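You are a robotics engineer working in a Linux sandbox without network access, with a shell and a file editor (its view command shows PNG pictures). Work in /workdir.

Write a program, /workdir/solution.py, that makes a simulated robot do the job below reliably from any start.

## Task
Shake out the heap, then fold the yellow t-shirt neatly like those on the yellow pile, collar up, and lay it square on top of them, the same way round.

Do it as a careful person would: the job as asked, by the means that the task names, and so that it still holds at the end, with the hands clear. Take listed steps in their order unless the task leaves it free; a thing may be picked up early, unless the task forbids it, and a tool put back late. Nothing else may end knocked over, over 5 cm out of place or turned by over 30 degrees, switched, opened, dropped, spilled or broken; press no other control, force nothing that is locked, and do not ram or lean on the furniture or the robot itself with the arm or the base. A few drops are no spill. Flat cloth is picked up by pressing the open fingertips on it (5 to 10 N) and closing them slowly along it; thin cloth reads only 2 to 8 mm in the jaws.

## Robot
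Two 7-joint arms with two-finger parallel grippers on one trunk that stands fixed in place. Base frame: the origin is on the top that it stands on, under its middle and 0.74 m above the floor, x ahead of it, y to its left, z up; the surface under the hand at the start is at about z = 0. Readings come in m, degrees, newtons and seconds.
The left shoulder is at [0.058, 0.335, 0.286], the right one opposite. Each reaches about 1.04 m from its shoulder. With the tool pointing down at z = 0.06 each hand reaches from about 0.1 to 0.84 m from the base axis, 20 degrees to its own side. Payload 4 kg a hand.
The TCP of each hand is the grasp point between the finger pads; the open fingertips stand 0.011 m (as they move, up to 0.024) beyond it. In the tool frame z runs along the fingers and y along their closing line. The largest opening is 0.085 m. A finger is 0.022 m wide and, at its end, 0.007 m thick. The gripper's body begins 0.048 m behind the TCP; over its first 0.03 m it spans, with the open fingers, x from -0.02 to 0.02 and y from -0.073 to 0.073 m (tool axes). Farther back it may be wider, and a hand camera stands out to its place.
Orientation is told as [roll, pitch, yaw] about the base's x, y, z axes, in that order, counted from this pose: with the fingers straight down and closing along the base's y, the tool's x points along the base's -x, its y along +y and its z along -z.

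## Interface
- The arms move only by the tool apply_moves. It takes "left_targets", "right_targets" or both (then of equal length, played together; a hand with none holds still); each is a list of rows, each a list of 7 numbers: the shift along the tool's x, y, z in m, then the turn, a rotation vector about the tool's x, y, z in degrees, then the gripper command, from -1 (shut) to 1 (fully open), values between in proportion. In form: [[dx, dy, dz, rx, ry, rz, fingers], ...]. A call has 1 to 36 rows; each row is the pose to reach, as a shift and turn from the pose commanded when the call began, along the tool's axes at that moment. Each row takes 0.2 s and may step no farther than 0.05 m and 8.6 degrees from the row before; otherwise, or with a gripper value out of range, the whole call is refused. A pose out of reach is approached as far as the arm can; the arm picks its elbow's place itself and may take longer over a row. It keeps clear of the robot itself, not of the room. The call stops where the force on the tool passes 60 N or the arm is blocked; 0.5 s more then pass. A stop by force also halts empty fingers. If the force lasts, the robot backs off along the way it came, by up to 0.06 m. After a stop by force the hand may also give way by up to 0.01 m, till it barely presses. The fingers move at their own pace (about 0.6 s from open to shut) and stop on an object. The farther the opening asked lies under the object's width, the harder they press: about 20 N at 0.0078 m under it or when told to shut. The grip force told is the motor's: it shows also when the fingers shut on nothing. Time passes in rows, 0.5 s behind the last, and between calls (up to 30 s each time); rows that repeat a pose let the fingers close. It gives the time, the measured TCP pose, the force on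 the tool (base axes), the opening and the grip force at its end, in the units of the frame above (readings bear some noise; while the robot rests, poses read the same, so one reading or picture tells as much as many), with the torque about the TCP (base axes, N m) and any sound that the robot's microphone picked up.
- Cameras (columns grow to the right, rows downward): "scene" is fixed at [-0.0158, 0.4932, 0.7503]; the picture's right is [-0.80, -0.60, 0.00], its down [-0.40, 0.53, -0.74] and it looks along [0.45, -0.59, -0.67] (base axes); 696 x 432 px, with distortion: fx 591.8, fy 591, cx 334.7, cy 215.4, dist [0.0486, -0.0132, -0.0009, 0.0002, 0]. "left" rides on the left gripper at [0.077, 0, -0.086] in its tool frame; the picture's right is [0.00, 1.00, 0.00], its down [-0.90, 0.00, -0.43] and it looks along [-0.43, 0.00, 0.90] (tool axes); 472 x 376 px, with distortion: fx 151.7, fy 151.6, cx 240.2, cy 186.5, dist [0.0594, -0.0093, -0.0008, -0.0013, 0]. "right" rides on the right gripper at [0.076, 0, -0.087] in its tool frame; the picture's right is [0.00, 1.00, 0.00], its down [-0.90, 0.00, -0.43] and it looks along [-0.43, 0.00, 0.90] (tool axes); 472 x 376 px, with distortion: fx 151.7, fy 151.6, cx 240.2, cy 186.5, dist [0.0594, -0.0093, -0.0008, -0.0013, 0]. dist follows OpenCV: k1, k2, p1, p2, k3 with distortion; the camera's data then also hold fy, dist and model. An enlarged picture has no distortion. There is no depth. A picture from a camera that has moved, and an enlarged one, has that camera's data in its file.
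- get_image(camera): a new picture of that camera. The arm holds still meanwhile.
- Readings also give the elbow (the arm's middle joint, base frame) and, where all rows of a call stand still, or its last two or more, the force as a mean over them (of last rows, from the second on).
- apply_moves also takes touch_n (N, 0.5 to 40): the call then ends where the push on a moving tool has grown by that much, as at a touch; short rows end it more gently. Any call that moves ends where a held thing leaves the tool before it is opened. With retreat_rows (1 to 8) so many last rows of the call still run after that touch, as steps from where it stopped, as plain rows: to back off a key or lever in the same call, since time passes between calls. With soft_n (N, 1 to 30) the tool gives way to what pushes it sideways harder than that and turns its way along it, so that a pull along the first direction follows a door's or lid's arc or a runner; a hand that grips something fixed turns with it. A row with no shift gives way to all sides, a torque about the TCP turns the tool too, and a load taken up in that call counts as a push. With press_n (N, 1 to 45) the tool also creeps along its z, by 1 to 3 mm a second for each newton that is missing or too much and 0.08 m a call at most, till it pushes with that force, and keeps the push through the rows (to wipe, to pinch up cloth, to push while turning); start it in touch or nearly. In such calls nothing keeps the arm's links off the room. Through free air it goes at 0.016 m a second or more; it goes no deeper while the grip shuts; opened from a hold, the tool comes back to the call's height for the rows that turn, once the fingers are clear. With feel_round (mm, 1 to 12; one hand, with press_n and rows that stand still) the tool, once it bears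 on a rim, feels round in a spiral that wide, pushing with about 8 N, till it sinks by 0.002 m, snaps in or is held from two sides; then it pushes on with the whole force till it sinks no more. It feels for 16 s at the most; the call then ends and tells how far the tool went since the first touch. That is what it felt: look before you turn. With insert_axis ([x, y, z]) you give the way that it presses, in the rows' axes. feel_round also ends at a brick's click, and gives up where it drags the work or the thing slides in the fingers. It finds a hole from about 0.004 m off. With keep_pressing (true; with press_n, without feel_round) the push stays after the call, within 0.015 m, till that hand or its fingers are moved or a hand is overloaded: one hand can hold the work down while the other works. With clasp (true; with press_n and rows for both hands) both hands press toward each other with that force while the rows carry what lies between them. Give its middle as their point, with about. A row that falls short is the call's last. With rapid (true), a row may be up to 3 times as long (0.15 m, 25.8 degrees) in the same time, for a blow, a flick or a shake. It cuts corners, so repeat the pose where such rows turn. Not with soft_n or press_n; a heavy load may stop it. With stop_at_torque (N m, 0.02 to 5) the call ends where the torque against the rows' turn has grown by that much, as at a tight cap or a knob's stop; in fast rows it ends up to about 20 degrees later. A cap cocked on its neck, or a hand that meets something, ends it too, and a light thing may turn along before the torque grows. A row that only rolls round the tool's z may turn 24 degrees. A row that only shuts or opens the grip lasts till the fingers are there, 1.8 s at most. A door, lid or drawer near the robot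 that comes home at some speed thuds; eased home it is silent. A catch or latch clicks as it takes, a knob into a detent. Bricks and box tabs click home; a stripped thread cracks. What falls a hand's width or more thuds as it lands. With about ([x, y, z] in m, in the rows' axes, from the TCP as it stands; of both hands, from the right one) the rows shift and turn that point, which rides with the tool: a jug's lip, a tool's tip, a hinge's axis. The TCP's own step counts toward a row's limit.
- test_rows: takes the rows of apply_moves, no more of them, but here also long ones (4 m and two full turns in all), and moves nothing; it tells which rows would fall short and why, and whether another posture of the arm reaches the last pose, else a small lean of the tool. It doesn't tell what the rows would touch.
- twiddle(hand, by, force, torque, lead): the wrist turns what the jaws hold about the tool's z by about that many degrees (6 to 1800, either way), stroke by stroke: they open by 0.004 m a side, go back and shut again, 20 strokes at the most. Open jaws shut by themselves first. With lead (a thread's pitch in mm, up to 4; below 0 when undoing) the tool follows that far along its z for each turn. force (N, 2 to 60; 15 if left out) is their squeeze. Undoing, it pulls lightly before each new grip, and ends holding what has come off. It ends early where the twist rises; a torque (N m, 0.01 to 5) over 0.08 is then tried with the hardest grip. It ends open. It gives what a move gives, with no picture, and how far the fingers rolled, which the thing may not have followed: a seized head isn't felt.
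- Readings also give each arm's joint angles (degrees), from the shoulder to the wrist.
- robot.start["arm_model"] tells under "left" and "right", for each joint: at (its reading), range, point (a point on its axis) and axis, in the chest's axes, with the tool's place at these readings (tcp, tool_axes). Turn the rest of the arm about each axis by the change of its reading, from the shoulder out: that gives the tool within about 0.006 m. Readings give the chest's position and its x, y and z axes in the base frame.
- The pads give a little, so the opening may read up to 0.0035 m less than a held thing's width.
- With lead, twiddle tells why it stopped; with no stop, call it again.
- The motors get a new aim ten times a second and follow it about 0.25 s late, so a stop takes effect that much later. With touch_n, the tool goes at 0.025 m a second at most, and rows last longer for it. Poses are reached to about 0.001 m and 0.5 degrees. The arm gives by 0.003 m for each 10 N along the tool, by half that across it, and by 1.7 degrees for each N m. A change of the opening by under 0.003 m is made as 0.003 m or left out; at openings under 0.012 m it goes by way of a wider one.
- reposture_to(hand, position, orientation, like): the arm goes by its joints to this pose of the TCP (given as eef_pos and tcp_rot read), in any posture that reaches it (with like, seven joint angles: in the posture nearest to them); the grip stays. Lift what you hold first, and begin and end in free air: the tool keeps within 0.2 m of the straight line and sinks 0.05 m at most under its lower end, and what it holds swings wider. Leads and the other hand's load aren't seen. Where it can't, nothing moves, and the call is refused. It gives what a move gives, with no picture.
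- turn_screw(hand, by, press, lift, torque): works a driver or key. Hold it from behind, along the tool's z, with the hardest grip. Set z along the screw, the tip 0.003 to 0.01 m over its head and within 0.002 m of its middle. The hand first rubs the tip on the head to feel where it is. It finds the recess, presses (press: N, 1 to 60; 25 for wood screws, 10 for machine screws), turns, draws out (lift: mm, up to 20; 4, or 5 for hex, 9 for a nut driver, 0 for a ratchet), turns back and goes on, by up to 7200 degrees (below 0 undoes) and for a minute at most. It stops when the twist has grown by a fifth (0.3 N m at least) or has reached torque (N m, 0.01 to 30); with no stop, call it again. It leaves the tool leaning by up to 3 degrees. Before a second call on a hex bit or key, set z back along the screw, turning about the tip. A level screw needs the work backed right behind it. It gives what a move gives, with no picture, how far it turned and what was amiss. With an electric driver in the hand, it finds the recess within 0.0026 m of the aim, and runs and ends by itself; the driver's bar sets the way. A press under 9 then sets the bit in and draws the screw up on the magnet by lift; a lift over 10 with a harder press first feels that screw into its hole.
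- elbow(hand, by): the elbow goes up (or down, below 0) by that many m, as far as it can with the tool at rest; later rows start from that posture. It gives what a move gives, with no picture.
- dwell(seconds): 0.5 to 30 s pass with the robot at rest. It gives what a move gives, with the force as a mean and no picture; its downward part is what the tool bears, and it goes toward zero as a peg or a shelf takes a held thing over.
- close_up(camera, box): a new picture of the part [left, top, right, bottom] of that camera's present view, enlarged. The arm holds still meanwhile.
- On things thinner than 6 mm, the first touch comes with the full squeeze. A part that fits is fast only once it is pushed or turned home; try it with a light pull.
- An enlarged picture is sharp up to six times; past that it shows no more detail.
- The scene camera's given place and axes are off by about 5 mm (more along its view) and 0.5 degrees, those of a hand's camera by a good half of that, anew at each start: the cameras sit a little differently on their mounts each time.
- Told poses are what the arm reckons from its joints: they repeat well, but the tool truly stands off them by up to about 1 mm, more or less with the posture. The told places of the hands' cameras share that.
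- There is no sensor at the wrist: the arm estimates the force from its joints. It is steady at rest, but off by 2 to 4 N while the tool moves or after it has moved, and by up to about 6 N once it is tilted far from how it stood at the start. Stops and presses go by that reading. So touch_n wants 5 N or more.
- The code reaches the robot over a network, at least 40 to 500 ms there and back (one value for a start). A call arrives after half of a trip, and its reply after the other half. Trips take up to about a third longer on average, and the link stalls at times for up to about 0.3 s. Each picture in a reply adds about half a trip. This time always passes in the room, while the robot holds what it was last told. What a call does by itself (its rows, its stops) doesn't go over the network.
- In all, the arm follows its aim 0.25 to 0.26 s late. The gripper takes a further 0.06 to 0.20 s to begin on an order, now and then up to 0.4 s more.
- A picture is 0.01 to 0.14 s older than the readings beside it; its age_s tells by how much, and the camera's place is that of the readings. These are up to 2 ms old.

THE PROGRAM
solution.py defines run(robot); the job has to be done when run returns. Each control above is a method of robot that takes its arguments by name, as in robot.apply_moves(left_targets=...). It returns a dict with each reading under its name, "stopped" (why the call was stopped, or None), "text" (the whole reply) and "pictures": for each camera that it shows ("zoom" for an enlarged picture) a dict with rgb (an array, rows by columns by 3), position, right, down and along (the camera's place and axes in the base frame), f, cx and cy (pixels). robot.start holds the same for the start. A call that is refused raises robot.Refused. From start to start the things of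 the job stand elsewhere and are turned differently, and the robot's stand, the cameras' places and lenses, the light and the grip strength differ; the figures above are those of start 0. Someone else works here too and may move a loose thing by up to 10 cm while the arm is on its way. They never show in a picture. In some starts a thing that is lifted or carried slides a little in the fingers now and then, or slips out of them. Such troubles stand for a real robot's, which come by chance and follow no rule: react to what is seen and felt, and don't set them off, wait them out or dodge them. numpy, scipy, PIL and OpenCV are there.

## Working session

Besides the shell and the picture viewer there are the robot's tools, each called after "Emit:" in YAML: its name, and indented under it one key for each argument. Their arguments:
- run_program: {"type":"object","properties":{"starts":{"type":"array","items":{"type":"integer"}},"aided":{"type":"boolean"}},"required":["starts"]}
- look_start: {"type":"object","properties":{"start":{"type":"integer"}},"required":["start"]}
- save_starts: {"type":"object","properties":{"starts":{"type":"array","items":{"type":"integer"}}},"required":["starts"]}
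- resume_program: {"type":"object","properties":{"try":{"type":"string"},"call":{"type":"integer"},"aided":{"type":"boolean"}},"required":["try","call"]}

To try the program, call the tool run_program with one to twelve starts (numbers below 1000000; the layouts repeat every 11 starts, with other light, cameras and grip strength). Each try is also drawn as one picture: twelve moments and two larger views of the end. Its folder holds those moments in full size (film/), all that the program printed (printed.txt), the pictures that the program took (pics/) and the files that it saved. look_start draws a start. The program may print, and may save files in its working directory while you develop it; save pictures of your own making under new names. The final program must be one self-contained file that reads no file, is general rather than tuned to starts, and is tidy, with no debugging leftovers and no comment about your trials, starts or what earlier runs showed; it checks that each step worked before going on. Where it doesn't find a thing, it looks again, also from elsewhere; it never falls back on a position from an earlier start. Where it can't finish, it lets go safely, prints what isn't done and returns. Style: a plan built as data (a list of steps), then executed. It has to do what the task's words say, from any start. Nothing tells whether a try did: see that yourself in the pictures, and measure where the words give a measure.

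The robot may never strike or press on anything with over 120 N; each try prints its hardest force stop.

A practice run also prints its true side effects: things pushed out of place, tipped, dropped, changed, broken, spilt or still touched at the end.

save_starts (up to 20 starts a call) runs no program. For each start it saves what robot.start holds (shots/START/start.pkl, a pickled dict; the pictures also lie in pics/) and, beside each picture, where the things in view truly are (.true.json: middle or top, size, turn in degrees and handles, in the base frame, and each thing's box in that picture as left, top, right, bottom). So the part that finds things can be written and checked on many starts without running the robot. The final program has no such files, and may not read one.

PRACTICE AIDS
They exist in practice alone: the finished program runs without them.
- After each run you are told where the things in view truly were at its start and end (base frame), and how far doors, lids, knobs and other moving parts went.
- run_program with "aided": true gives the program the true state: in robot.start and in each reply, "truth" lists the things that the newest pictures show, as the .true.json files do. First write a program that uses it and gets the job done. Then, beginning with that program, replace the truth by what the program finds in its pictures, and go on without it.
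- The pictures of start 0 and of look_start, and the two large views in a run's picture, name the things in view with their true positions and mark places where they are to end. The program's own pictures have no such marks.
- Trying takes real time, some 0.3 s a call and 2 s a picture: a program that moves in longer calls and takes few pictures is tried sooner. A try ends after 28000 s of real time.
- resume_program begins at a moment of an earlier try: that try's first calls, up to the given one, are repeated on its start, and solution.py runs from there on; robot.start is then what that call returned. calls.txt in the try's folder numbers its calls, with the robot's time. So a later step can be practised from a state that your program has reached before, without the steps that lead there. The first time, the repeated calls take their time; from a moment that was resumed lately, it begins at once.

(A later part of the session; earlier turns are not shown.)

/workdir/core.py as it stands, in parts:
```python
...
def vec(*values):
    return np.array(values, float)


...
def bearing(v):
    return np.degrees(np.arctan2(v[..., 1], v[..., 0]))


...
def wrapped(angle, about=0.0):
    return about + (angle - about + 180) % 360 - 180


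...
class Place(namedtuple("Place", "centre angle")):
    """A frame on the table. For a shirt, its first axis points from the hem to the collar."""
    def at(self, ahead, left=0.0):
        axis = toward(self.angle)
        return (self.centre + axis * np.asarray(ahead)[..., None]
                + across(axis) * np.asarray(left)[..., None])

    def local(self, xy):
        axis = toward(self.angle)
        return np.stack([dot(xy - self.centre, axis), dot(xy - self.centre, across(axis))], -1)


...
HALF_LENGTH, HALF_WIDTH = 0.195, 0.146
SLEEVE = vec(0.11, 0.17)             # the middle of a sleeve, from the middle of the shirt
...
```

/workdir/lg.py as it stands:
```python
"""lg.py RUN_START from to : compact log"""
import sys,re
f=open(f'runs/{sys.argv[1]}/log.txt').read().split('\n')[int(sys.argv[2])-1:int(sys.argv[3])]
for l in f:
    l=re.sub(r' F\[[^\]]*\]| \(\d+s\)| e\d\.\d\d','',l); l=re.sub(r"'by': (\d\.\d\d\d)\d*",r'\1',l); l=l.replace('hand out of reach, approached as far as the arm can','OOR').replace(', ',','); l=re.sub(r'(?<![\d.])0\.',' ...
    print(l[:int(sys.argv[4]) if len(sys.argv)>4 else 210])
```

View /workdir/tmp/m.png

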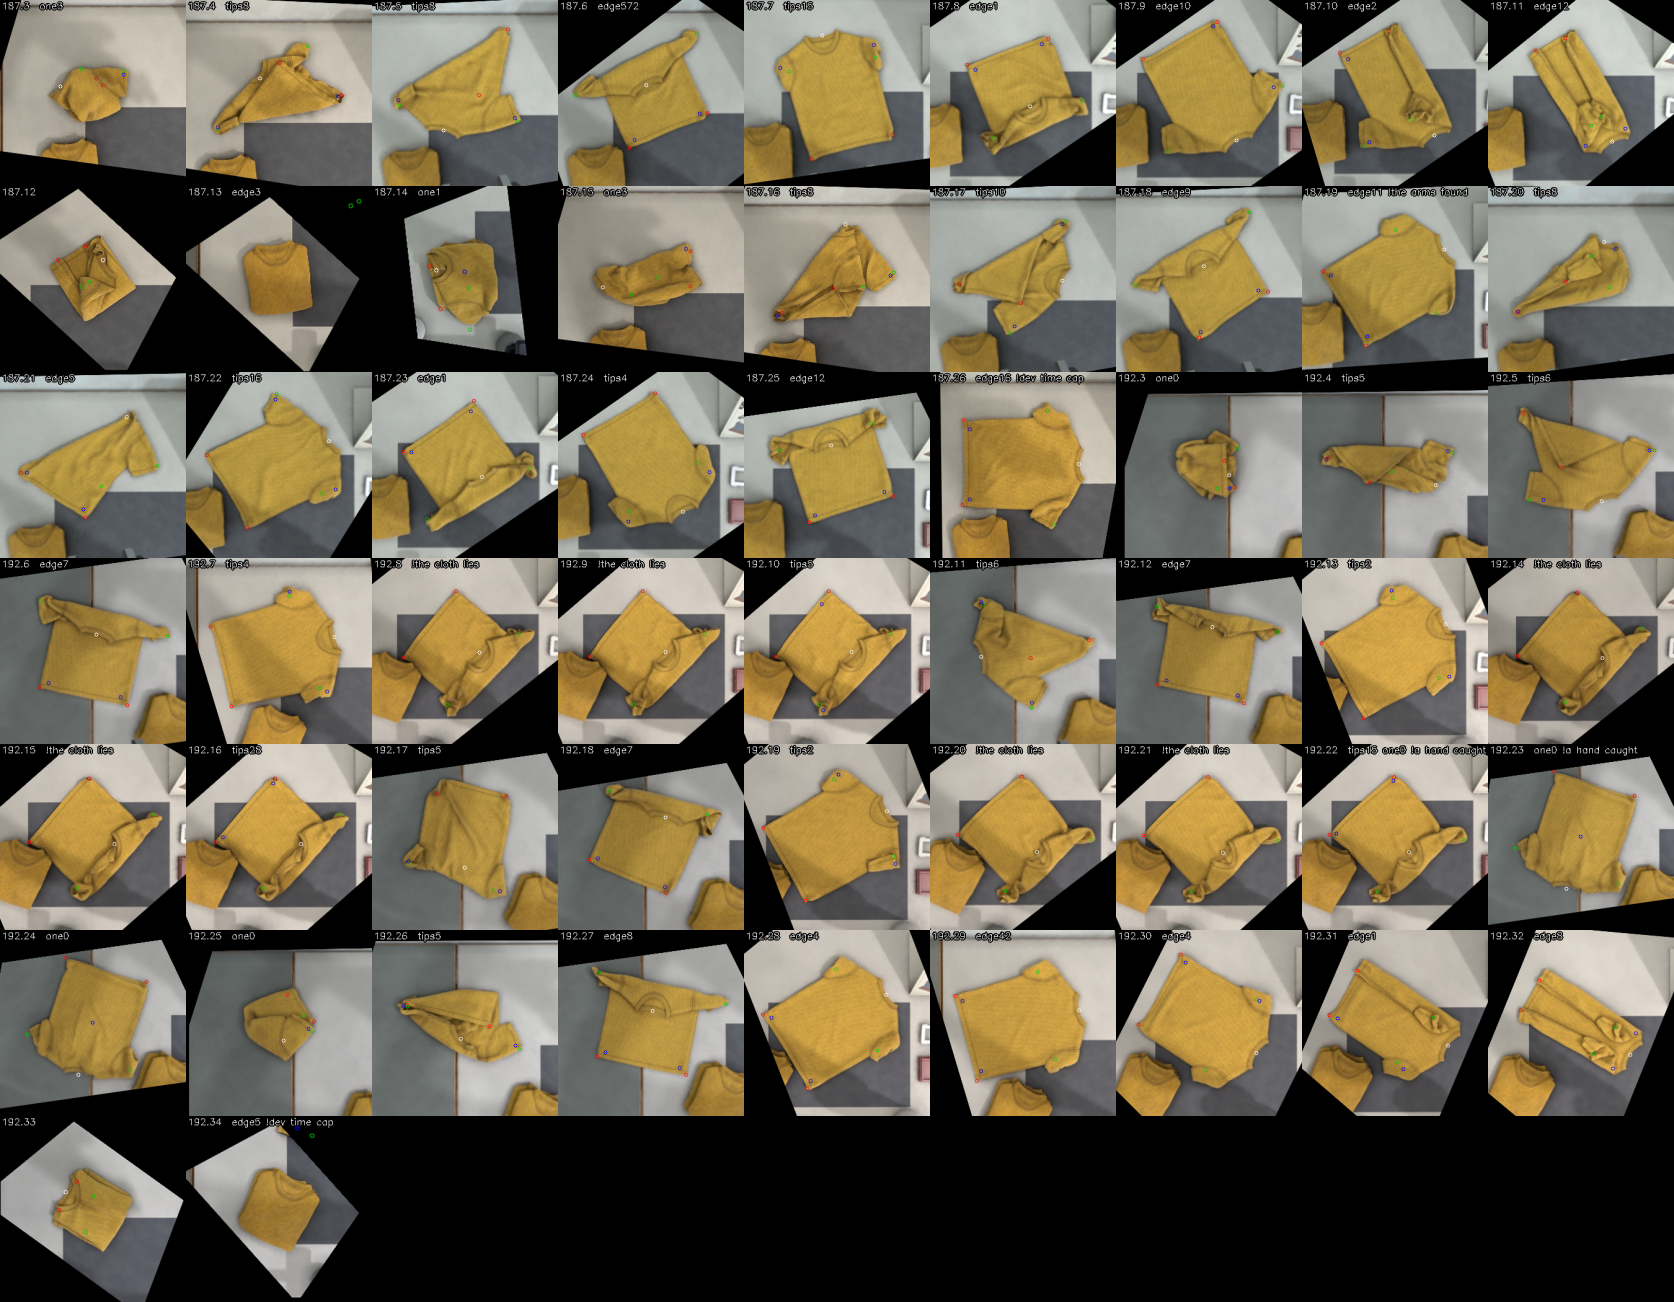

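```bash
cd /workdir; export OMP_NUM_THREADS=1; cat > t_tl.py <<'EOF'
import sys,glob,re
from core import *
nums=lambda l:[float(x) for x in re.findall(r'-?\d+\.?\d*',l)]
for run in sys.argv[1:]:
  for d in sorted(glob.glob(f'runs/{run}_start*')):
    L=[l for l in open(d+'/log.txt') if not l.startswith('  ')]
    for i,l in enumerate(L):
        if l.startswith('< turn') and L[i+1].startswith('> take') and '(None,0.04' in L[i+1]:
            e=np.array(nums(l)[-4:]).reshape(2,2); goal=Place(e.mean(0),bearing(e[1]-e[0])-90); goal=Place(goal.at(-SLEEVE[0]),goal.angle)
            nxt=[m for m in L[i+2:i+12]]; k=[j for j,m in enumerate(nxt) if m.startswith('< look')]
            if k and nxt[k[0]+1].startswith('< find_hem'):
                v=nums(nxt[k[0]+1]); p=Place(vec(*v[:2]),v[2]); print(d[5:],goal.centre.round(2),round(wrapped(goal.angle)),'hem off',(goal.local(p.at(-HALF_LENGTH))+(HALF_LENGTH,0)).round(3),round(wrapped(p.angle-goal.angle)),[m.strip() for m in nxt if m.startswith('< stretch')][:1])
            else: print(d[5:],'no hem')
EOF
python3 t_tl.py 025 026 033; n=$(grep -n 'STEP fold the collar' runs/033_start187/log.txt | head -1 | cut -d: -f1); python3 lg.py 033_start187 $n $((n+32)) 200
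```

```text
025_start164 [ 0.45 -0.06] -75 hem off [ 0.055 -0.001] 11 ['< stretch 0.325']
025_start165 [ 0.39 -0.11] -150 hem off [ 0.028 -0.021] 4 ['< stretch 0.290']
025_start168 no hem
025_start170 [ 0.49 -0.07] -180 hem off [ 0.056 -0.019] 0 ['< stretch 0.312']
026_start177 [0.33 0.16] -135 hem off [ 0.078 -0.029] -1 ['< stretch 0.300']
026_start178 [0.5  0.12] 135 hem off [0.092 0.021] 5 ['< stretch 0.325']
026_start179 [0.43 0.01] 45 hem off [0.025 0.005] -3 ['< stretch 0.284']
026_start179 no hem
026_start180 [ 0.42 -0.02] 45 hem off [ 0.078 -0.069] 9 ['< stretch 0.346']
026_start181 [ 0.43 -0.06] -120 hem off [ 0.038 -0.038] 10 ['< stretch 0.306']
026_start183 [ 0.38 -0.04] -165 hem off [ 0.044 -0.04 ] 10 ['< stretch 0.340']
033_start187 [ 0.38 -0.11] -150 hem off [0.057 0.027] -10 ['< stretch 0.3008']
033_start187 [ 0.38 -0.11] -150 hem off [ 0.042 -0.025] 5 ['< stretch 0.3455']
033_start187 [ 0.46 -0.06] 15 hem off [ 0.036 -0.03 ] 4 ['< stretch 0.3205']
033_start189 [0.47 0.12] 15 hem off [ 0.035 -0.027] 7 ['< stretch 0.3042']
033_start189 [0.47 0.12] 15 hem off [ 0.057 -0.01 ] 5 ['< stretch 0.3410']
033_start190 [0.43 0.01] 45 hem off [ 0.021 -0.006] 0 ['< stretch 0.2936']
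033_start192 [ 0.36 -0.11] -135 hem off [ 0.071 -0.038] 6 ['< stretch 0.3286']
033_start192 [ 0.36 -0.11] -135 hem off [ 0.059 -0.04 ] 3 ['< stretch 0.3191']
033_start192 [ 0.36 -0.11] -135 hem off [ 0.056 -0.038] -2 ['< stretch 0.3289']
033_start193 [ 0.27 -0.1 ] -90 hem off [ 0.034 -0.039] 1 ['< stretch 0.2846']
== STEP fold the collar down to the hem t 374.0
> take [[.28,-.244],[.225,-.116]] ([-.858,-.513],.0340,0,.0010,.0000,7) (11.7850,(1,0),[120.893,120.893]) 
  #147 apply 17  t379.5  l [.211,-.125,.03] w.0343 J[53,48,-30,99,34,42,-41] | r [.27,-.259,.029] w.0343 J[-2,34,-4,139,-28,22,-24] |
  #148 apply 11 {'press_n': 7} t382.6  l [.219,-.122,.027] w.0014 J[52,48,-29,99,34,41,-40] | r [.278,-.253,.028] w.0 J[0,34,-4,137,-28,23,-25] |
  #149 apply 4  t384.2  l [.219,-.122,.027] w.0014 J[52,48,-29,99,34,41,-40] | r [.275,-.256,.028] w.0422 J[-2,34,-4,138,-28,22,-24] |
  #150 apply 11 {'press_n': 7} t387.2  l [.219,-.122,.027] w.0014 J[52,48,-29,99,34,41,-40] | r [.286,-.25,.029] w.0027 J[0,34,-4,136,-28,24,-26] |
< take [[.281,-.245],[.22,-.122]]
  #151 apply 19  t392.0  l [.507,.055,.031] w.0 J[-5,76,-53,62,19,77,24] | r [.575,-.071,.037] w.0027 J[30,70,18,40,-18,94,-80] |
  #152 apply 3  t393.5  l [.497,.049,.042] w.0299 J[-5,74,-53,65,18,76,23] | r [.563,-.078,.043] w.0299 J[31,68,18,46,-18,91,-79] |
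  #153 apply 4  t395.3  l [.518,.062,.132] w.0299 J[-5,68,-55,58,15,88,22] | r [.576,-.074,.14] w.0299 J[30,61,18,41,-17,99,-79] |
== STEP see that the shirt is folded t 395.3
> look [.476,-.053] .1700 .0120 P([.252,.157],8) 
  #154 apply 12  t398.6  l [.44,-.018,.344] w.0299 J[19,35,-48,61,25,93,-17] | r [.269,-.38,.404] w.0299 J[20,-16,22,101,6,94,3] |
  #156 truth [[.524,.033,.016],[.564,-.047,.015],[.446,-.036,.027],[.459,-.058,.006]] [.524,-.096,.029] .29 .072
< look O([.47,-.066],.0334,True)
> rectangle 
< rectangle (P([.471,-.065],34),[.194,.184])
< neckline_contrast .040326595
< neckline_contrast .035258293
< neckline_contrast .081184864
< neckline_contrast .09818792
> rectangle 
< rectangle (P([.471,-.065],34),[.194,.184])
< as_folded P([.471,-.065],-56)
== STEP find the pile again t 398.6
> look [.252,.157] .1500 .0300 P([.471,-.065],-56) 
  #157 apply 8  t402.4  l [.216,.19,.318] w.0299 J[-16,-18,-39,115,-11,80,23] | r [.271,-.379,.404] w.0299 J[19,-16,22,100,6,94,2] |
  #159 truth [[.524,.033,.016],[.564,-.047,.015],[.446,-.036,.027],[.459,-.058,.006]] [.524,-.096,.029] .29 .072
< look O([.25,.157],.0306,True)
> rectangle 
< rectangle (P([.252,.158],8),[.193,.176])
< neckline_contrast .0536561
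< neckline_contrast .011003017
```

```bash
cd /workdir; n=$(grep -n '!! STEP fold the collar' runs/033_start189/log.txt | head -1 | cut -d: -f1); python3 lg.py 033_start189 $((n-32)) $((n+3)) 260; n=$(grep -n 'found no way' runs/033_start187/log.txt | head -1 | cut -d: -f1); python3 lg.py 033_start187 $((n-32)) $((n+3)) 260
```

```text
  #177 apply 3  t405.8  l [.539,.101,.144] w.002 J[40,47,20,69,-5,77,-26] | r [.399,.102,.148] w.002 J[40,32,-12,98,1,34,-49] |
  drift 0 of 6 5.3 apartL 26 [[43,52,21,58,-5,85,-31],[32,28,-16,105,-2,31,-43]]
  #178 apply 3  t407.0  l [.54,.061,.154] w.002 J[44,51,20,59,-4,85,-31] | r [.399,.06,.158] w.002 J[32,28,-16,104,-3,31,-43] |
  drift 3 of 5 5.2 wallR15 212 [[49,62,19,42,-10,85,-44],[-15,37,-43,126,-12,12,-8]]
  #179 apply 6  t408.8  l [.545,-.05,.123] w.002 J[47,62,19,40,-8,91,-40] | r [.404,-.058,.123] w.002 J[-4,30,-36,123,-13,14,-15] |
  drift 0 of 2 5.1 wallR15 212 [[49,62,18,42,-9,85,-44],[-15,37,-43,126,-12,12,-8]]
  #180 elbow 0 {'hand': 'right',.015} t410.6  l [.545,-.049,.123] w.002 J[47,62,19,40,-8,91,-40] | r [.404,-.057,.123] w.002 J[6,27,-23,124,-38,17,9] |
  drift 1 of 2 19.0 wallR15 212 [[51,65,19,48,-11,73,-47],[-19,49,-38,125,-40,9,31]]
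  #181 apply 3  t411.7  l [.545,-.078,.102] w.002 J[49,63,18,42,-9,85,-44] | r [.406,-.089,.101] w.002 J[-8,33,-31,125,-40,16,20] |
  drift 0 of 1 19.0 wallR15 212 [[51,65,18,48,-11,73,-47],[-19,49,-38,125,-40,9,31]]
  #182 elbow 0 {'hand': 'right',.013} t413.1  l [.545,-.077,.102] w.002 J[49,62,18,42,-9,85,-44] | r [.406,-.089,.101] w.002 J[0,31,-20,126,-54,20,33] |
  drift 0 of 1 13.8 wallR15 212 [[51,65,18,48,-11,73,-47],[-14,46,-30,126,-61,15,51]]
  SAFE part [[.54,-.08,.05,187.52,-.47,9.19],[.41,-.09,.05,178.08,2.7,31.61]]
  #183 apply 3  t414.3  l [.543,-.088,.072] w.002 J[50,63,18,46,-10,79,-45] | r [.406,-.101,.069] w.002 J[-7,38,-25,126,-62,17,45] |
  drift 0 of 1 12.7 wallR15 212 [[51,65,18,48,-11,73,-47],[-13,46,-28,125,-63,16,53]]
  #184 elbow 0 {'hand': 'right',.012} t415.6  l [.543,-.088,.072] w.002 J[50,63,18,46,-10,79,-45] | r [.406,-.101,.069] w.002 J[1,36,-14,127,-70,24,53] |
  drift 0 of 1 5.4 wallR15 212 [[51,65,18,48,-11,73,-47],[-4,43,-16,126,-74,24,62]]
  SAFE part [[.54,-.09,.03,188.23,.47,8.39],[.41,-.1,.03,177.91,1.44,33.12]]
  #185 apply 2  t416.5  l [.544,-.095,.053] w.002 J[50,64,18,47,-10,75,-47] | r [.407,-.109,.048] w.002 J[-3,41,-16,126,-73,24,60] |
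  drift 0 of 1 5.5 wallR15 212 [[51,65,18,48,-10,73,-47],[-4,43,-16,126,-73,24,62]]
  SAFE part [[.54,-.09,.03,188.29,.54,8.32],[.41,-.1,.03,177.9,1.34,33.24]]
  #186 apply 2  t417.5  l [.544,-.095,.05] w.002 J[50,64,18,47,-10,75,-46] | r [.408,-.109,.047] w.002 J[-3,41,-15,126,-72,24,59] |
  drift 0 of 1 5.5 wallR15 212 [[51,65,18,48,-10,73,-47],[-4,43,-16,126,-73,24,62]]
  SAFE part None
  drift 0 of 2 5.1 wallR15 212 [[49,65,17,48,-12,74,-46],[-4,42,-16,126,-74,25,59]]
  SAFE part [[.54,-.09,.03,188.2,.24,7.97],[.41,-.1,.03,177.38,1.12,33.48]]
  #187 apply 2  t418.6  l [.544,-.095,.049] w.002 J[50,64,18,48,-11,74,-46] | r [.408,-.11,.046] w.002 J[-3,41,-16,126,-73,24,59] |
  drift 0 of 2 5.1 wallR15 212 [[49,65,17,48,-12,74,-46],[-4,42,-16,126,-74,25,59]]
  SAFE part None
  drift 0 of 3 5.8 wallR15 212 [[46,64,16,49,-15,73,-48],[-5,42,-17,126,-76,24,62]]
  SAFE part None
! go Trouble('the arms found no way')
!! STEP fold the collar down to the hem Trouble('the arms found no way')
> put_down 
  #188 apply 3  t419.8  l [.543,-.085,.051] w.03 J[50,63,18,51,-10,73,-46] | r [.408,-.097,.054] w.03 J[-1,40,-15,126,-72,24,56] |
  #189 apply 4  t421.3  l [.542,-.091,.151] w.03 J[50,58,18,42,-9,86,-46] | r [.408,-.12,.148] w.03 J[2,24,-6,122,-52,40,33] |
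  #259 apply 3  t671.4  l [.451,.127,.04] w.0303 J[5,54,-15,86,-10,64,51] | r [.232,-.003,.037] w.0299 J[35,40,-34,122,-142,-27,29] |
  drift 1 of 2 .4 twist 9 [[3,46,-16,80,-10,77,48],[22,30,-49,116,-155,-44,41]]
  #260 elbow 0 {'hand': 'right',.020} t673.3  l [.451,.127,.04] w.0303 J[5,54,-15,86,-10,64,51] | r [.231,-.002,.036] w.0299 J[45,36,-19,122,-162,-23,48] |
  drift 0 of 2 .0 far 0 [[4,51,-15,82,-9,70,50],[40,31,-24,120,-165,-31,52]]
  #261 apply 2  t674.6  l [.468,.138,.079] w.0303 J[4,51,-15,82,-9,70,50] | r [.235,-.005,.081] w.0299 J[37,32,-29,120,-160,-32,47] |
  drift 0 of 1 .0 far 0 [[3,46,-16,80,-10,77,48],[32,25,-35,116,-166,-42,52]]
  #262 elbow 0 {'hand': 'right',.010} t676.1  l [.468,.137,.079] w.0303 J[4,51,-15,82,-9,70,50] | r [.234,-.005,.081] w.0299 J[44,30,-19,120,-170,-30,58] |
  drift 0 of 1 .0 far 0 [[3,46,-16,80,-10,77,48],[41,23,-22,116,-174,-41,60]]
  #263 apply 3  t677.6  l [.468,.137,.136] w.0303 J[4,46,-16,80,-10,77,48] | r [.235,-.005,.136] w.0299 J[33,25,-33,116,-167,-41,53] |
> look [.444,-.114] .2900 .0050 P([.252,.158],8) 
  drift 0 of 8 .0 far 0 [[4,45,-16,79,-10,79,47],[31,23,-35,115,-169,-44,56]]
  #264 elbow 0 {'hand': 'right',.008} t679.0  l [.468,.137,.135] w.0303 J[4,46,-16,80,-10,77,48] | r [.234,-.004,.136] w.0299 J[38,24,-26,116,-171,-41,57] |
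  drift 0 of 8 .0 far 0 [[4,45,-16,79,-10,79,47],[36,22,-28,115,-173,-44,60]]
  #265 apply 1  t680.0  l [.468,.137,.151] w.0303 J[3,45,-16,79,-10,78,48] | r [.235,-.005,.154] w.0299 J[33,22,-32,115,-171,-44,59] |
  drift 0 of 7 .0 far 0 [[3,34,-13,88,-10,77,40],[24,18,-36,110,-173,-55,75]]
  #266 elbow 0 {'hand': 'right',.006} t681.3  l [.468,.137,.151] w.0303 J[3,45,-16,79,-10,78,48] | r [.235,-.005,.154] w.0299 J[35,22,-29,115,-173,-44,60] |
  drift 0 of 7 .0 far 0 [[2,34,-13,88,-10,77,40],[26,17,-33,110,-175,-55,77]]
  #267 apply 2  t683.3  l [.436,.176,.193] w.0303 J[3,34,-13,89,-10,77,40] | r [.262,-.023,.207] w.0299 J[18,20,-45,109,-169,-55,71] |
  drift 0 of 6 .0 far 0 [[1,23,-9,95,-9,78,32],[10,16,-48,103,-171,-66,87]]
  #268 elbow 0 {'hand': 'right',.010} t684.9  l [.436,.176,.193] w.0303 J[3,34,-13,89,-10,77,40] | r [.262,-.023,.207] w.0299 J[26,17,-33,110,-175,-54,77] |
  drift 0 of 6 .0 far 0 [[1,23,-9,95,-9,78,32],[20,14,-34,103,-176,-65,92]]
  #269 apply 2  t686.2  l [.402,.218,.236] w.0303 J[1,23,-9,96,-9,77,32] | r [.289,-.042,.26] w.0299 J[19,14,-35,103,-176,-65,92] |
  drift 0 of 5 .0 far 0 [[-.0,12,-6,100,-7,80,25],[14,12,-36,95,-176,-75,106]]
  #270 apply 2  t687.4  l [.37,.258,.279] w.0303 J[0,13,-6,100,-7,80,25] | r [.316,-.061,.314] w.0299 J[12,12,-39,94,-176,-76,106] |
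  drift 0 of 4 .0 far 0 [[-2,3,-4,102,-5,84,19],[8,12,-40,85,-175,-85,118]]
  #271 apply 2  t688.6  l [.336,.298,.321] w.0303 J[-2,3,-4,102,-4,84,18] | r [.342,-.077,.368] w.0299 J[8,12,-40,85,-174,-86,117] |
  drift 0 of 3 .0 far 0 [[-6,-6,-1,102,-2,88,14],[6,13,-41,74,-173,-96,130]]
  #272 apply 2  t690.0  l [.304,.339,.362] w.0303 J[-6,-6,-1,102,-2,88,14] | r [.367,-.097,.421] w.0299 J[6,13,-41,74,-172,-96,130] |
  drift 0 of 2 .4 bend+ 5 [[-9,-14,3,100,1,93,11],[5,17,-42,60,-169,-107,141]]
  #273 apply 2  t691.2  l [.27,.38,.404] w.0303 J[-9,-14,3,100,1,93,11] | r [.394,-.114,.473] w.0299 J[5,17,-42,60,-168,-107,140] |
  drift 0 of 1 .5 bend+ 5 [[-9,-14,3,100,1,93,11],[6,17,-42,60,-168,-107,140]]
  #274 apply 1  t692.3  l [.27,.379,.404] w.0303 J[-9,-14,3,100,1,93,11] | r [.394,-.114,.473] w.0299 J[5,17,-42,60,-168,-107,140] |
! refused reposture_to it found no way there; nothing moved
  #276 truth [[.205,.009,.002],[.445,.147,.002],[.579,-.084,.001],[.308,-.217,.006]] [.515,-.243,.002] .91 .027
< look O([.419,-.082],.1080,True)
< find_hem P([.422,-.087],-59)
```

```bash
cd /workdir; export OMP_NUM_THREADS=1; cat wd.py; for r in 026 033; do python3 wd.py 'fold the collar' $r; done; grep -h -A1 "elbow 0" runs/033_start18[5-9]/log.txt | grep elbow | python3 -c "
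import sys,re
for l in sys.stdin:
    h=re.search(r\"'hand': '(\w)\",l)[1]; by=float(re.search(r\"'by': ([\d.]+)\",l)[1]); J=re.findall(r'J\[([^\]]*)\]',l)[h=='r']; print(h,round(by,3),J,end=' | ')
" | cut -c1-3000; cat t_fc.py | head -40
```

```text
import sys,glob,re
for run in sys.argv[2:]:
  for d in sorted(glob.glob(f'runs/{run}_start*')):
    on=False; row=[]
    for l in open(d+'/log.txt'):
        if l.startswith('== STEP') or l.startswith('> look'):
            if row: print(d[5:],' '.join(row))
            row=[]; on=l.startswith('== STEP '+sys.argv[1])
        w=re.findall(r' w(\d\.\d+)',l)
        if on and len(w)==2 and min(map(float,w))<.02:
            s=('P' if 'press_n' in l else '')+'%.1f/%.1f'%tuple(1000*float(x) for x in w)
            if not row or row[-1]!=s: row.append(s)
026_start173 P1.7/0.0 1.7/42.8 P1.7/2.7 1.7/2.7
026_start174 P3.3/3.3 3.3/3.0
026_start175 P0.0/5.9 42.9/5.9 P3.6/5.9 3.6/2.6
026_start175 P0.0/1.7 42.2/1.7 P3.6/1.7 3.3/1.7
026_start176 P0.0/1.9 41.8/1.9 P4.0/1.9 3.7/1.9
026_start177 P2.3/2.6 2.3/2.6
026_start178 P0.0/3.5 41.5/3.5 P4.1/3.5 2.3/3.5
026_start179 P2.0/2.4 2.0/2.4 2.0/2.0
026_start180 P0.0/2.0 41.9/2.0 P7.3/2.0 3.6/2.0
026_start181 P0.0/2.1 42.1/2.1 P5.3/2.1 2.8/2.1
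026_start182 P2.4/1.7 2.4/1.7
026_start183 P0.0/2.4 42.4/2.4 P6.0/2.4 1.6/2.4
026_start184 P0.0/0.0 P3.6/3.6 3.6/3.6
033_start185 P2.9/1.6 2.9/1.6
033_start186 P0.8/0.0 P4.3/4.1 3.5/4.1
033_start187 P1.4/0.0 1.4/42.2 P1.4/2.7 0.0/2.7
033_start188 P0.0/0.0 P4.5/3.8 4.5/3.5
033_start189 P4.0/2.0 4.0/2.0 2.0/2.0
033_start189 P0.0/5.0 41.9/5.0 P3.6/5.0 3.6/5.0 3.6/4.3 3.6/4.0 3.6/3.6
033_start190 P7.2/2.0 6.8/2.0 2.4/2.0
033_start191 P0.0/2.0 42.0/2.0 P3.2/2.0 3.2/2.0
033_start192 P0.0/0.0 P5.3/4.9 4.6/4.9
033_start193 P2.3/2.9 2.3/2.0
033_start193 P2.3/0.4 2.3/42.4 P2.3/5.2 2.3/4.8
033_start194 P2.5/2.2 2.2/2.2
033_start195 P0.0/1.5 42.8/1.5 P2.7/1.5 2.4/1.5
033_start195 P1.5/2.0 1.5/2.0
033_start196 P0.0/2.0 42.5/2.0 P6.5/2.0 6.0/2.0
l 0.021 -46,33,-16,130,-50,21,69 | l 0.006 -17,11,-48,89,8,83,-17 | r 0.014 78,-12,44,113,9,75,13 | l 0.037 0,45,-19,65,-1,79,40 | r 0.019 87,20,37,116,10,36,41 | r 0.006 84,-10,54,112,9,75,10 | l 0.009 44,35,18,137,71,20,-44 | r 0.01 58,50,20,89,-12,21,79 | l 0.008 1,31,23,114,-18,48,3 | l 0.008 10,33,21,113,-9,46,-13 | l 0.082 -24,15,-37,88,9,79,166 | l 0.032 -8,-13,-30,104,-4,82,-25 | l 0.006 34,33,32,56,-19,89,12 | r 0.015 12,15,-41,104,11,65,49 | r 0.026 36,-11,-43,121,0,70,-2 | r 0.013 14,32,-18,129,-44,20,29 | r 0.015 8,36,-14,131,-62,24,57 | l 0.038 -18,12,-46,88,9,84,152 | r 0.008 -14,14,-44,84,9,86,150 | r 0.009 -30,-11,-45,124,-9,65,-2 | r 0.008 16,16,-42,99,25,73,-38 | l 0.011 -5,12,-52,73,11,89,-40 | r 0.026 -34,18,-33,127,-6,38,19 | r 0.025 80,22,35,95,2,66,-12 | l 0.007 2,13,-43,76,10,84,-35 | r 0.027 39,-13,34,104,7,87,-4 | l 0.032 14,49,-16,75,-4,68,36 | l 0.007 10,52,-14,80,-9,66,46 | r 0.039 121,41,50,141,28,1,-153 | r 0.042 122,42,50,140,25,0,-155 | r 0.042 122,42,50,140,26,0,-155 | r 0.041 122,42,49,140,32,0,-162 | r 0.044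 122,43,49,140,16,-1,-146 | r 0.043 102,36,20,140,-88,-20,-44 | r 0.021 45,36,-19,122,-162,-23,48 | r 0.011 44,30,-19,120,-170,-30,58 | r 0.008 38,24,-26,116,-171,-41,57 | r 0.006 35,22,-29,115,-173,-44,60 | r 0.01 26,17,-33,110,-175,-54,77 | r 0.006 4,14,-44,74,-170,-96,156 | r 0.01 6,13,-46,85,-171,-86,170 | r 0.013 -1,18,-64,95,-162,-78,175 | r 0.041 1,29,-77,102,-150,-74,175 | r 0.082 7,40,-84,109,-137,-72,176 | r 0.148 16,55,-89,113,-122,-78,176 | r 0.178 20,54,-75,117,-119,-64,175 | r 0.121 27,54,-58,118,-115,-51,176 | r 0.138 16,58,-77,118,-115,-67,176 | r 0.189 9,62,-94,117,-117,-82,175 | r 0.227 5,65,-108,114,-120,-96,175 | r 0.242 4,66,-120,109,-123,-109,175 | r 0.235 4,64,-128,103,-126,-118,175 | r 0.235 4,64,-128,103,-126,-118,175 | r 0.233 4,64,-128,102,-126,-118,175 | r 0.233 4,64,-128,102,-126,-118,175 | r 0.23 4,64,-128,102,-127,-118,175 | r 0.23 4,64,-128,102,-127,-118,175 | r 0.18 -21,46,-120,105,-140,-100,175 | r 0.116 -48,34,-121,106,-150,-93,175 | r 0.078 -74,29,-128,105,-157,-93,171 | r 0.066 -102,25,-134,103,-162,-94,171 | r 0.045 -126,20,-135,99,-166,-96,170 | r 0.017 -126,20,-135,99,-166,-96,170 | r 0.017 -126,20,-134,99,-166,-96,171 | r 0.017 -124,21,-134,99,-165,-96,169 | r 0.015 -126,20,-135,99,-166,-96,170 | r 0.016 -127,20,-135,99,-166,-96,171 | r 0.016 -126,20,-135,99,-166,-96,170 | r 0.017 -126,20,-134,99,-166,-96,170 | r 0.017 -125,20,-135,99,-165,-96,169 | r 0.017 -124,20,-134,99,-165,-96,168 | r 0.018 -124,21,-135,99,-165,-96,168 | r 0.018 -123,21,-134,99,-165,-96,168 | r 0.018 -127,20,-135,99,-166,-96,170 | r 0.015 -127,20,-136,99,-166,-96,170 | r 0.016 -127,20,-136,99,-166,-95,170 | r 0.016 -126,20,-135,99,-166,-96,170 | l 0.007 3,31,-18,112,-14,26,22 | r 0.015 -125,20,-135,99,-165,-96,169 | l 0.016 -5,34,-16,122,-45,19,61 | r 0.016 -125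,20,-134,99,-166,-96,170 | l 0.018 -14,40,-14,128,-70,23,94 | r 0.017 -125,20,-135,99,-165,-96,168 | r 0.018 -125,21,-135,99,-165,-96,168
import sys,glob,pickle,re
from core import *
for f in sorted(glob.glob(f'runs/024_start*/pair_final_*.pkl')):
    a,b,t=pickle.load(open(f,'rb')); log=open(f.rsplit('/',1)[0]+'/log.txt').read()
    m=re.findall(r'STEP find the pile again.*?as_folded P\(\[([-\d.]+), ([-\d.]+)\],(-?\d+)\)',log,re.S)[-1]; pile=Place(vec(float(m[0]),float(m[1])),float(m[2]))
    o=find_outline(a,pile.centre,.055,.27); loc=pile.local(o.edge); grid=Grid(pile,.11,.001); inset = (PILE_SIZE / 2 - abs(pile.local(grid.xy))).min(-1)
    th=heights(grid,(a,b))[inset>.028]-PILE_TOP; top=as_folded(o,.06,.03)
    print(f[14:17],faults_on_pile(o,b,pile),'over',(loc.max(0)-PILE_SIZE/2).round(3),(-loc.min(0)-PILE_SIZE/2).round(3),'thin',(th<.004).mean().round(3),np.quantile(th,.98).round(3),round(crease_contrast(a,pile,.065),3),round(top.angle-pile.angle))
```

```bash
cd /workdir; a=$(grep -n '#240 ' runs/033_start187/log.txt | cut -d: -f1); b=$(grep -n '#259 ' runs/033_start187/log.txt | cut -d: -f1); python3 lg.py 033_start187 $((a-14)) $b 230; grep -n -E 'repost' runs/0{25,26,33}_start*/log.txt | cut -c1-330 | sed -E 's/ F\[[^]]*\]//g' | cut -c1-60,200-330 | head -40
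```

```text
  #231 apply 4  t593.7  l [.513,.221,.132] w.0299 J[-7,51,-21,72,-2,83,6] | r [.684,-.122,.136] w.0299 J[40,54,24,59,6,64,13] |
> look [.437,-.045] .2900 .0050 P([.252,.158],8) 
  #232 apply 13  t598.0  l [.321,.036,.454] w.0299 J[17,4,-35,77,3,88,-35] | r [.271,-.379,.405] w.0299 J[36,-18,32,101,10,95,-5] |
  #234 truth [[.47,-.201,.002],[.321,.021,.002],[.491,.225,.011],[.726,-.141,.008]] [.551,.007,.007] .71 .024
  #235 apply 9  t602.4  l [.27,.379,.404] w.0299 J[-6,-14,5,100,1,94,11] | r [.38,-.072,.454] w.0299 J[46,5,8,76,0,88,-32] |
  #237 truth [[.47,-.201,.002],[.321,.021,.002],[.491,.225,.011],[.726,-.141,.008]] [.551,.007,.007] .71 .024
< look O([.512,-.008],.0827,True)
< find_hem P([.553,.025],35)
> hem_lay O([.512,-.008],.0827,True) P([.553,.025],35) None 
< hem_lay (110.6781,Haul(0,1)->[[.45,.13],[.23,-.0]])
> take [[.34,.017],[.473,-.169]] ([[-.567,.824],[.567,-.824]],.0320,0,.0010,.0000,7) (9.4795,(0,1),[214.531,214.531]) 
  #238 apply 13  t608.2  l [.334,.032,.029] w.0326 J[37,39,-14,114,18,29,-98] | r [.482,-.18,.029] w.0326 J[25,41,9,106,-11,33,25] |
  #239 apply 11 {'press_n': 7} t611.2  l [.339,.024,.025] w.0041 J[38,40,-14,112,18,29,-98] | r [.48,-.172,.026] w.0031 J[26,41,9,107,-12,32,24] |
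< take [[.339,.024],[.48,-.172]]
  #240 apply 24  t616.9  l [.525,-.03,.439] w.0024 J[24,35,-37,40,24,97,12] | r [.33,-.146,.44] w.0031 J[53,2,21,80,-1,98,-92] |
> stretch .2620 
  #241 apply 2  t618.2  l [.529,-.027,.44] w.0024 J[24,35,-37,39,24,97,14] | r [.326,-.149,.44] w.0031 J[53,1,20,81,-1,98,-93] |
  #242 apply 2  t620.2  l [.534,-.024,.44] w.0024 J[24,36,-37,39,24,97,14] | r [.321,-.152,.441] w.0031 J[53,0,20,82,-1,98,-93] |
  #243 apply 2  t621.4  l [.538,-.022,.44] w.0024 J[23,35,-37,40,24,96,14] | r [.316,-.155,.44] w.0031 J[53,0,20,82,0,98,-94] |
< stretch .2554
  #244 apply 7 {'rapid': True} t625.2  l [.538,-.022,.44] w.0024 J[24,34,-33,40,21,96,16] | r [.316,-.155,.44] w.0031 J[50,0,17,82,-1,98,-93] |
  strain 2.5 twist 9 at 11.7 of 14 [[.482,.076,.057,119.524,-19.827,-11.902],[.261,-.052,.058,135.975,26.821,3.236]]
  drift 11 of 13 5.1 bend- 7 [[-3,57,-39,80,13,66,28],[122,41,51,141,37,-.0,-162]]
  #245 apply 16  t629.5  l [.504,.056,.103] w.0024 J[3,55,-39,74,15,69,22] | r [.268,-.079,.105] w.0031 J[84,19,24,136,24,18,-129] |
  drift 0 of 2 5.1 bend- 7 [[-3,58,-40,80,14,66,27],[122,41,51,141,30,-.0,-156]]
  #246 elbow 0 {'hand': 'left',.031} t631.4  l [.504,.056,.102] w.0024 J[14,49,-16,75,-4,68,36] | r [.267,-.079,.105] w.0031 J[83,19,24,137,24,18,-129] |
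  drift 0 of 2 5.1 bend- 7 [[8,52,-18,80,-6,65,43],[122,41,51,141,30,-.0,-156]]
  #247 apply 3  t632.9  l [.483,.094,.068] w.0024 J[8,52,-18,80,-6,65,43] | r [.24,-.041,.066] w.0031 J[121,41,50,141,28,1,-153] |
  drift 0 of 1 7.5 trunkR15 150 [[2,56,-19,84,-6,63,49],[124,49,46,136,16,-1,-165]]
  #248 elbow 0 {'hand': 'left',.006} t634.2  l [.483,.094,.068] w.0024 J[10,52,-14,80,-9,66,46] | r [.24,-.041,.066] w.0031 J[121,41,50,141,28,1,-153] |
  #249 elbow 0 {'hand': 'right',.038} t635.3 ['right OOR: row 1'] l [.483,.094,.068] w.0024 J[10,52,-14,80,-9,66,46] | r [.241,-.041,.066] w.0031 J[121,41,50,141,28,1,-153] |
  drift 0 of 1 7.5 trunkR15 150 [[4,55,-15,84,-10,64,52],[124,49,46,136,16,-1,-165]]
  SAFE part [[.47,.1,.04,119.44,-22.09,-13.03],[.25,-.03,.04,133.93,31.74,4.44]]
  #250 apply 1  t636.3  l [.48,.101,.062] w.0024 J[9,52,-14,81,-9,65,46] | r [.237,-.034,.061] w.0031 J[122,43,50,140,25,0,-155] |
  drift 0 of 1 7.5 trunkR15 150 [[4,55,-15,84,-10,64,51],[124,49,46,136,16,-1,-164]]
  #251 elbow 0 {'hand': 'right',.042} t642.3  l [.479,.101,.062] w.0024 J[9,52,-14,81,-9,65,46] | r [.237,-.034,.061] w.0031 J[122,42,50,140,25,0,-155] |
  drift 0 of 1 7.5 trunkR15 150 [[4,55,-15,84,-10,64,52],[124,49,46,136,15,-1,-164]]
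  SAFE part None
  #252 elbow 0 {'hand': 'right',.041} t648.2  l [.479,.101,.062] w.0024 J[9,52,-14,81,-9,65,46] | r [.237,-.033,.061] w.0031 J[122,42,50,140,26,0,-155] |
  strain 2.3 bend- 7 at 2.0 of 3 [[.452,.127,.012,119.06,-25.991,-14.891],[.231,-.001,.013,122.41,30.949,6.629]]
  drift 0 of 2 5.6 trunkR15 150 [[6,53,-15,83,-9,64,49],[126,48,50,139,20,-2,-161]]
  #253 elbow 0 {'hand': 'right',.041} t654.2  l [.479,.101,.062] w.0024 J[9,52,-14,81,-9,65,46] | r [.236,-.033,.061] w.0031 J[122,42,49,140,32,0,-162] |
  drift 0 of 2 5.6 bend- 7 [[6,53,-15,83,-9,64,49],[126,48,50,139,27,-2,-168]]
  SAFE part [[.47,.1,.04,119.32,-22.22,-13.27],[.25,-.03,.04,133.23,32.15,4.86]]
  #254 apply 1  t655.2  l [.478,.102,.06] w.0024 J[9,52,-14,82,-9,64,47] | r [.235,-.03,.058] w.0031 J[122,43,50,140,32,-1,-163] |
  drift 0 of 2 5.6 bend- 7 [[6,53,-15,83,-9,64,49],[126,48,50,139,27,-2,-168]]
  #255 elbow 0 {'hand': 'right',.043} t661.2  l [.478,.102,.06] w.0024 J[9,52,-14,82,-9,64,47] | r [.235,-.031,.058] w.0031 J[122,43,49,140,16,-1,-146] |
  drift 0 of 2 5.6 trunkR15 150 [[6,53,-15,83,-9,64,49],[126,48,49,139,10,-2,-151]]
  SAFE part None
  #256 elbow 0 {'hand': 'right',.042} t666.4  l [.478,.102,.06] w.0024 J[9,52,-14,82,-9,64,47] | r [.235,-.031,.058] w.0031 J[102,36,20,140,-88,-20,-44] |
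  strain 2.4 twist 9 at .3 of 3 [[.466,.102,.034,119.307,-22.555,-13.398],[.245,-.024,.034,134.079,22.254,3.573]]
  drift 1 of 2 .3 twist 9 [[4,55,-15,84,-9,64,51],[39,38,-27,122,-151,-25,38]]
  #257 apply 5  t668.7  l [.47,.118,.046] w.0024 J[6,54,-15,83,-9,65,49] | r [.238,-.015,.05] w.0031 J[39,36,-32,123,-137,-30,32] |
  #258 apply 2  t670.0  l [.462,.133,.033] w.0024 J[4,55,-15,84,-9,64,52] | r [.232,-.002,.037] w.0031 J[35,40,-34,121,-142,-28,29] |
  #259 apply 3  t671.4  l [.451,.127,.04] w.0303 J[5,54,-15,86,-10,64,51] | r [.232,-.003,.037] w.0299 J[35,40,-34,122,-142,-27,29] |
runs/025_start170/log.txt:31:! refused reposture_to it found
runs/033_start187/log.txt:486:! refused reposture_to it foun
runs/033_start192/log.txt:29:! refused reposture_to it found
```

```bash
cd /workdir; python3 - <<'EOF'
import glob,re
for d in sorted(glob.glob('runs/02[56]_start*')+glob.glob('runs/033_start*')):
    step='';out=[]
    for l in open(d+'/log.txt'):
        if l.startswith('== STEP'): step=l[8:20]
        J=re.findall(r'J\[([^\]]*)\]',l)
        if len(J)==2:
            for h,j in zip('lr',J):
                q=list(map(int,j.split(',')))
                if q[5]<12 and len(out)<4: out.append(f"{l.split()[0]} {step} {h}{q}")
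    if out: print(d[5:],*out,sep='\n     ')
EOF
python3 lg.py 033_start192 24 32; grep -c reposture runs/0{19,20,21,22,23,24}_start*/log.txt | grep -v ':0'; grep -h ' repos ' runs/0{19,20,21,22,23,24}_start*/log.txt | wc -l
```

```text
025_start167
     #168 fold in the  l[75, 55, 44, 123, 47, 8, -8]
     #169 fold in the  l[73, 54, 43, 121, 47, 9, -6]
025_start168
     #166 fold in the  l[51, 46, 32, 119, 36, 11, 5]
025_start169
     #61 spread the s r[82, 44, 36, 139, 47, 10, -85]
     #62 spread the s r[82, 43, 39, 141, 49, 8, -84]
     #111 spread the s r[85, 44, 39, 139, 33, 7, -69]
     #112 spread the s r[84, 44, 42, 140, 35, 6, -68]
026_start177
     #256 spread the s r[89, 43, 33, 126, 44, 11, -74]
026_start178
     #92 spread the s l[-44, 51, -42, 116, 20, 11, 2]
026_start180
     #55 spread the s r[83, 42, 34, 139, 65, 10, -97]
026_start183
     #70 spread the s r[68, 36, 32, 141, 21, 11, -48]
033_start187
     #247 spread the s r[121, 41, 50, 141, 28, 1, -153]
     #248 spread the s r[121, 41, 50, 141, 28, 1, -153]
     #249 spread the s r[121, 41, 50, 141, 28, 1, -153]
     #250 spread the s r[122, 43, 50, 140, 25, 0, -155]
033_start189
     #160 fold in the  l[64, 46, 32, 121, 41, 11, 1]
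033_start191
     #54 spread the s r[81, 43, 36, 140, 49, 9, -86]
     #55 spread the s r[81, 43, 39, 141, 51, 7, -85]
033_start192
     #258 spread the s r[-43, 41, -31, 133, -40, 11, 79]
033_start195
     #114 spread the s l[-22, 40, -41, 134, -48, 3, 174]
     #294 fold the col r[26, 34, 7, 128, 7, 10, -21]
     #295 fold the col r[28, 34, 7, 128, 6, 11, -22]
  #24 apply 2  t36.5  l [.272,.379,.404] w.0851 J[-6,-12,4,99,2,94,10] | r [.178,.136,.344] w.0851 J[-88,-26,-146,69,-14,89,-46] |
  drift 0 of 1 .0 far 0 [[-6,-13,4,100,2,94,10],[-87,-26,-146,70,-14,89,-46]]
  #25 elbow 0 {'hand': 'right',.007} t37.9  l [.272,.378,.404] w.0851 J[-6,-12,4,100,2,94,10] | r [.179,.135,.344] w.0851 J[-91,-25,-153,70,-12,88,-48] |
  drift 0 of 1 .0 far 0 [[-6,-13,4,100,2,94,10],[-91,-25,-153,70,-11,88,-48]]
  #26 apply 1  t39.0  l [.273,.378,.405] w.0851 J[-6,-13,4,100,2,94,10] | r [.178,.135,.343] w.0851 J[-91,-25,-153,70,-12,88,-48] |
! refused reposture_to it found no way there; nothing moved
  #28 truth [[.257,-.15,.015],[.244,-.234,.002],[.206,-.309,.001],[.368,-.2,.004]] [.319,-.325,.004] .22 .117
< look O([.228,.143],.0307,True)
> look [.283,-.234] .1700 .0300 
41
```

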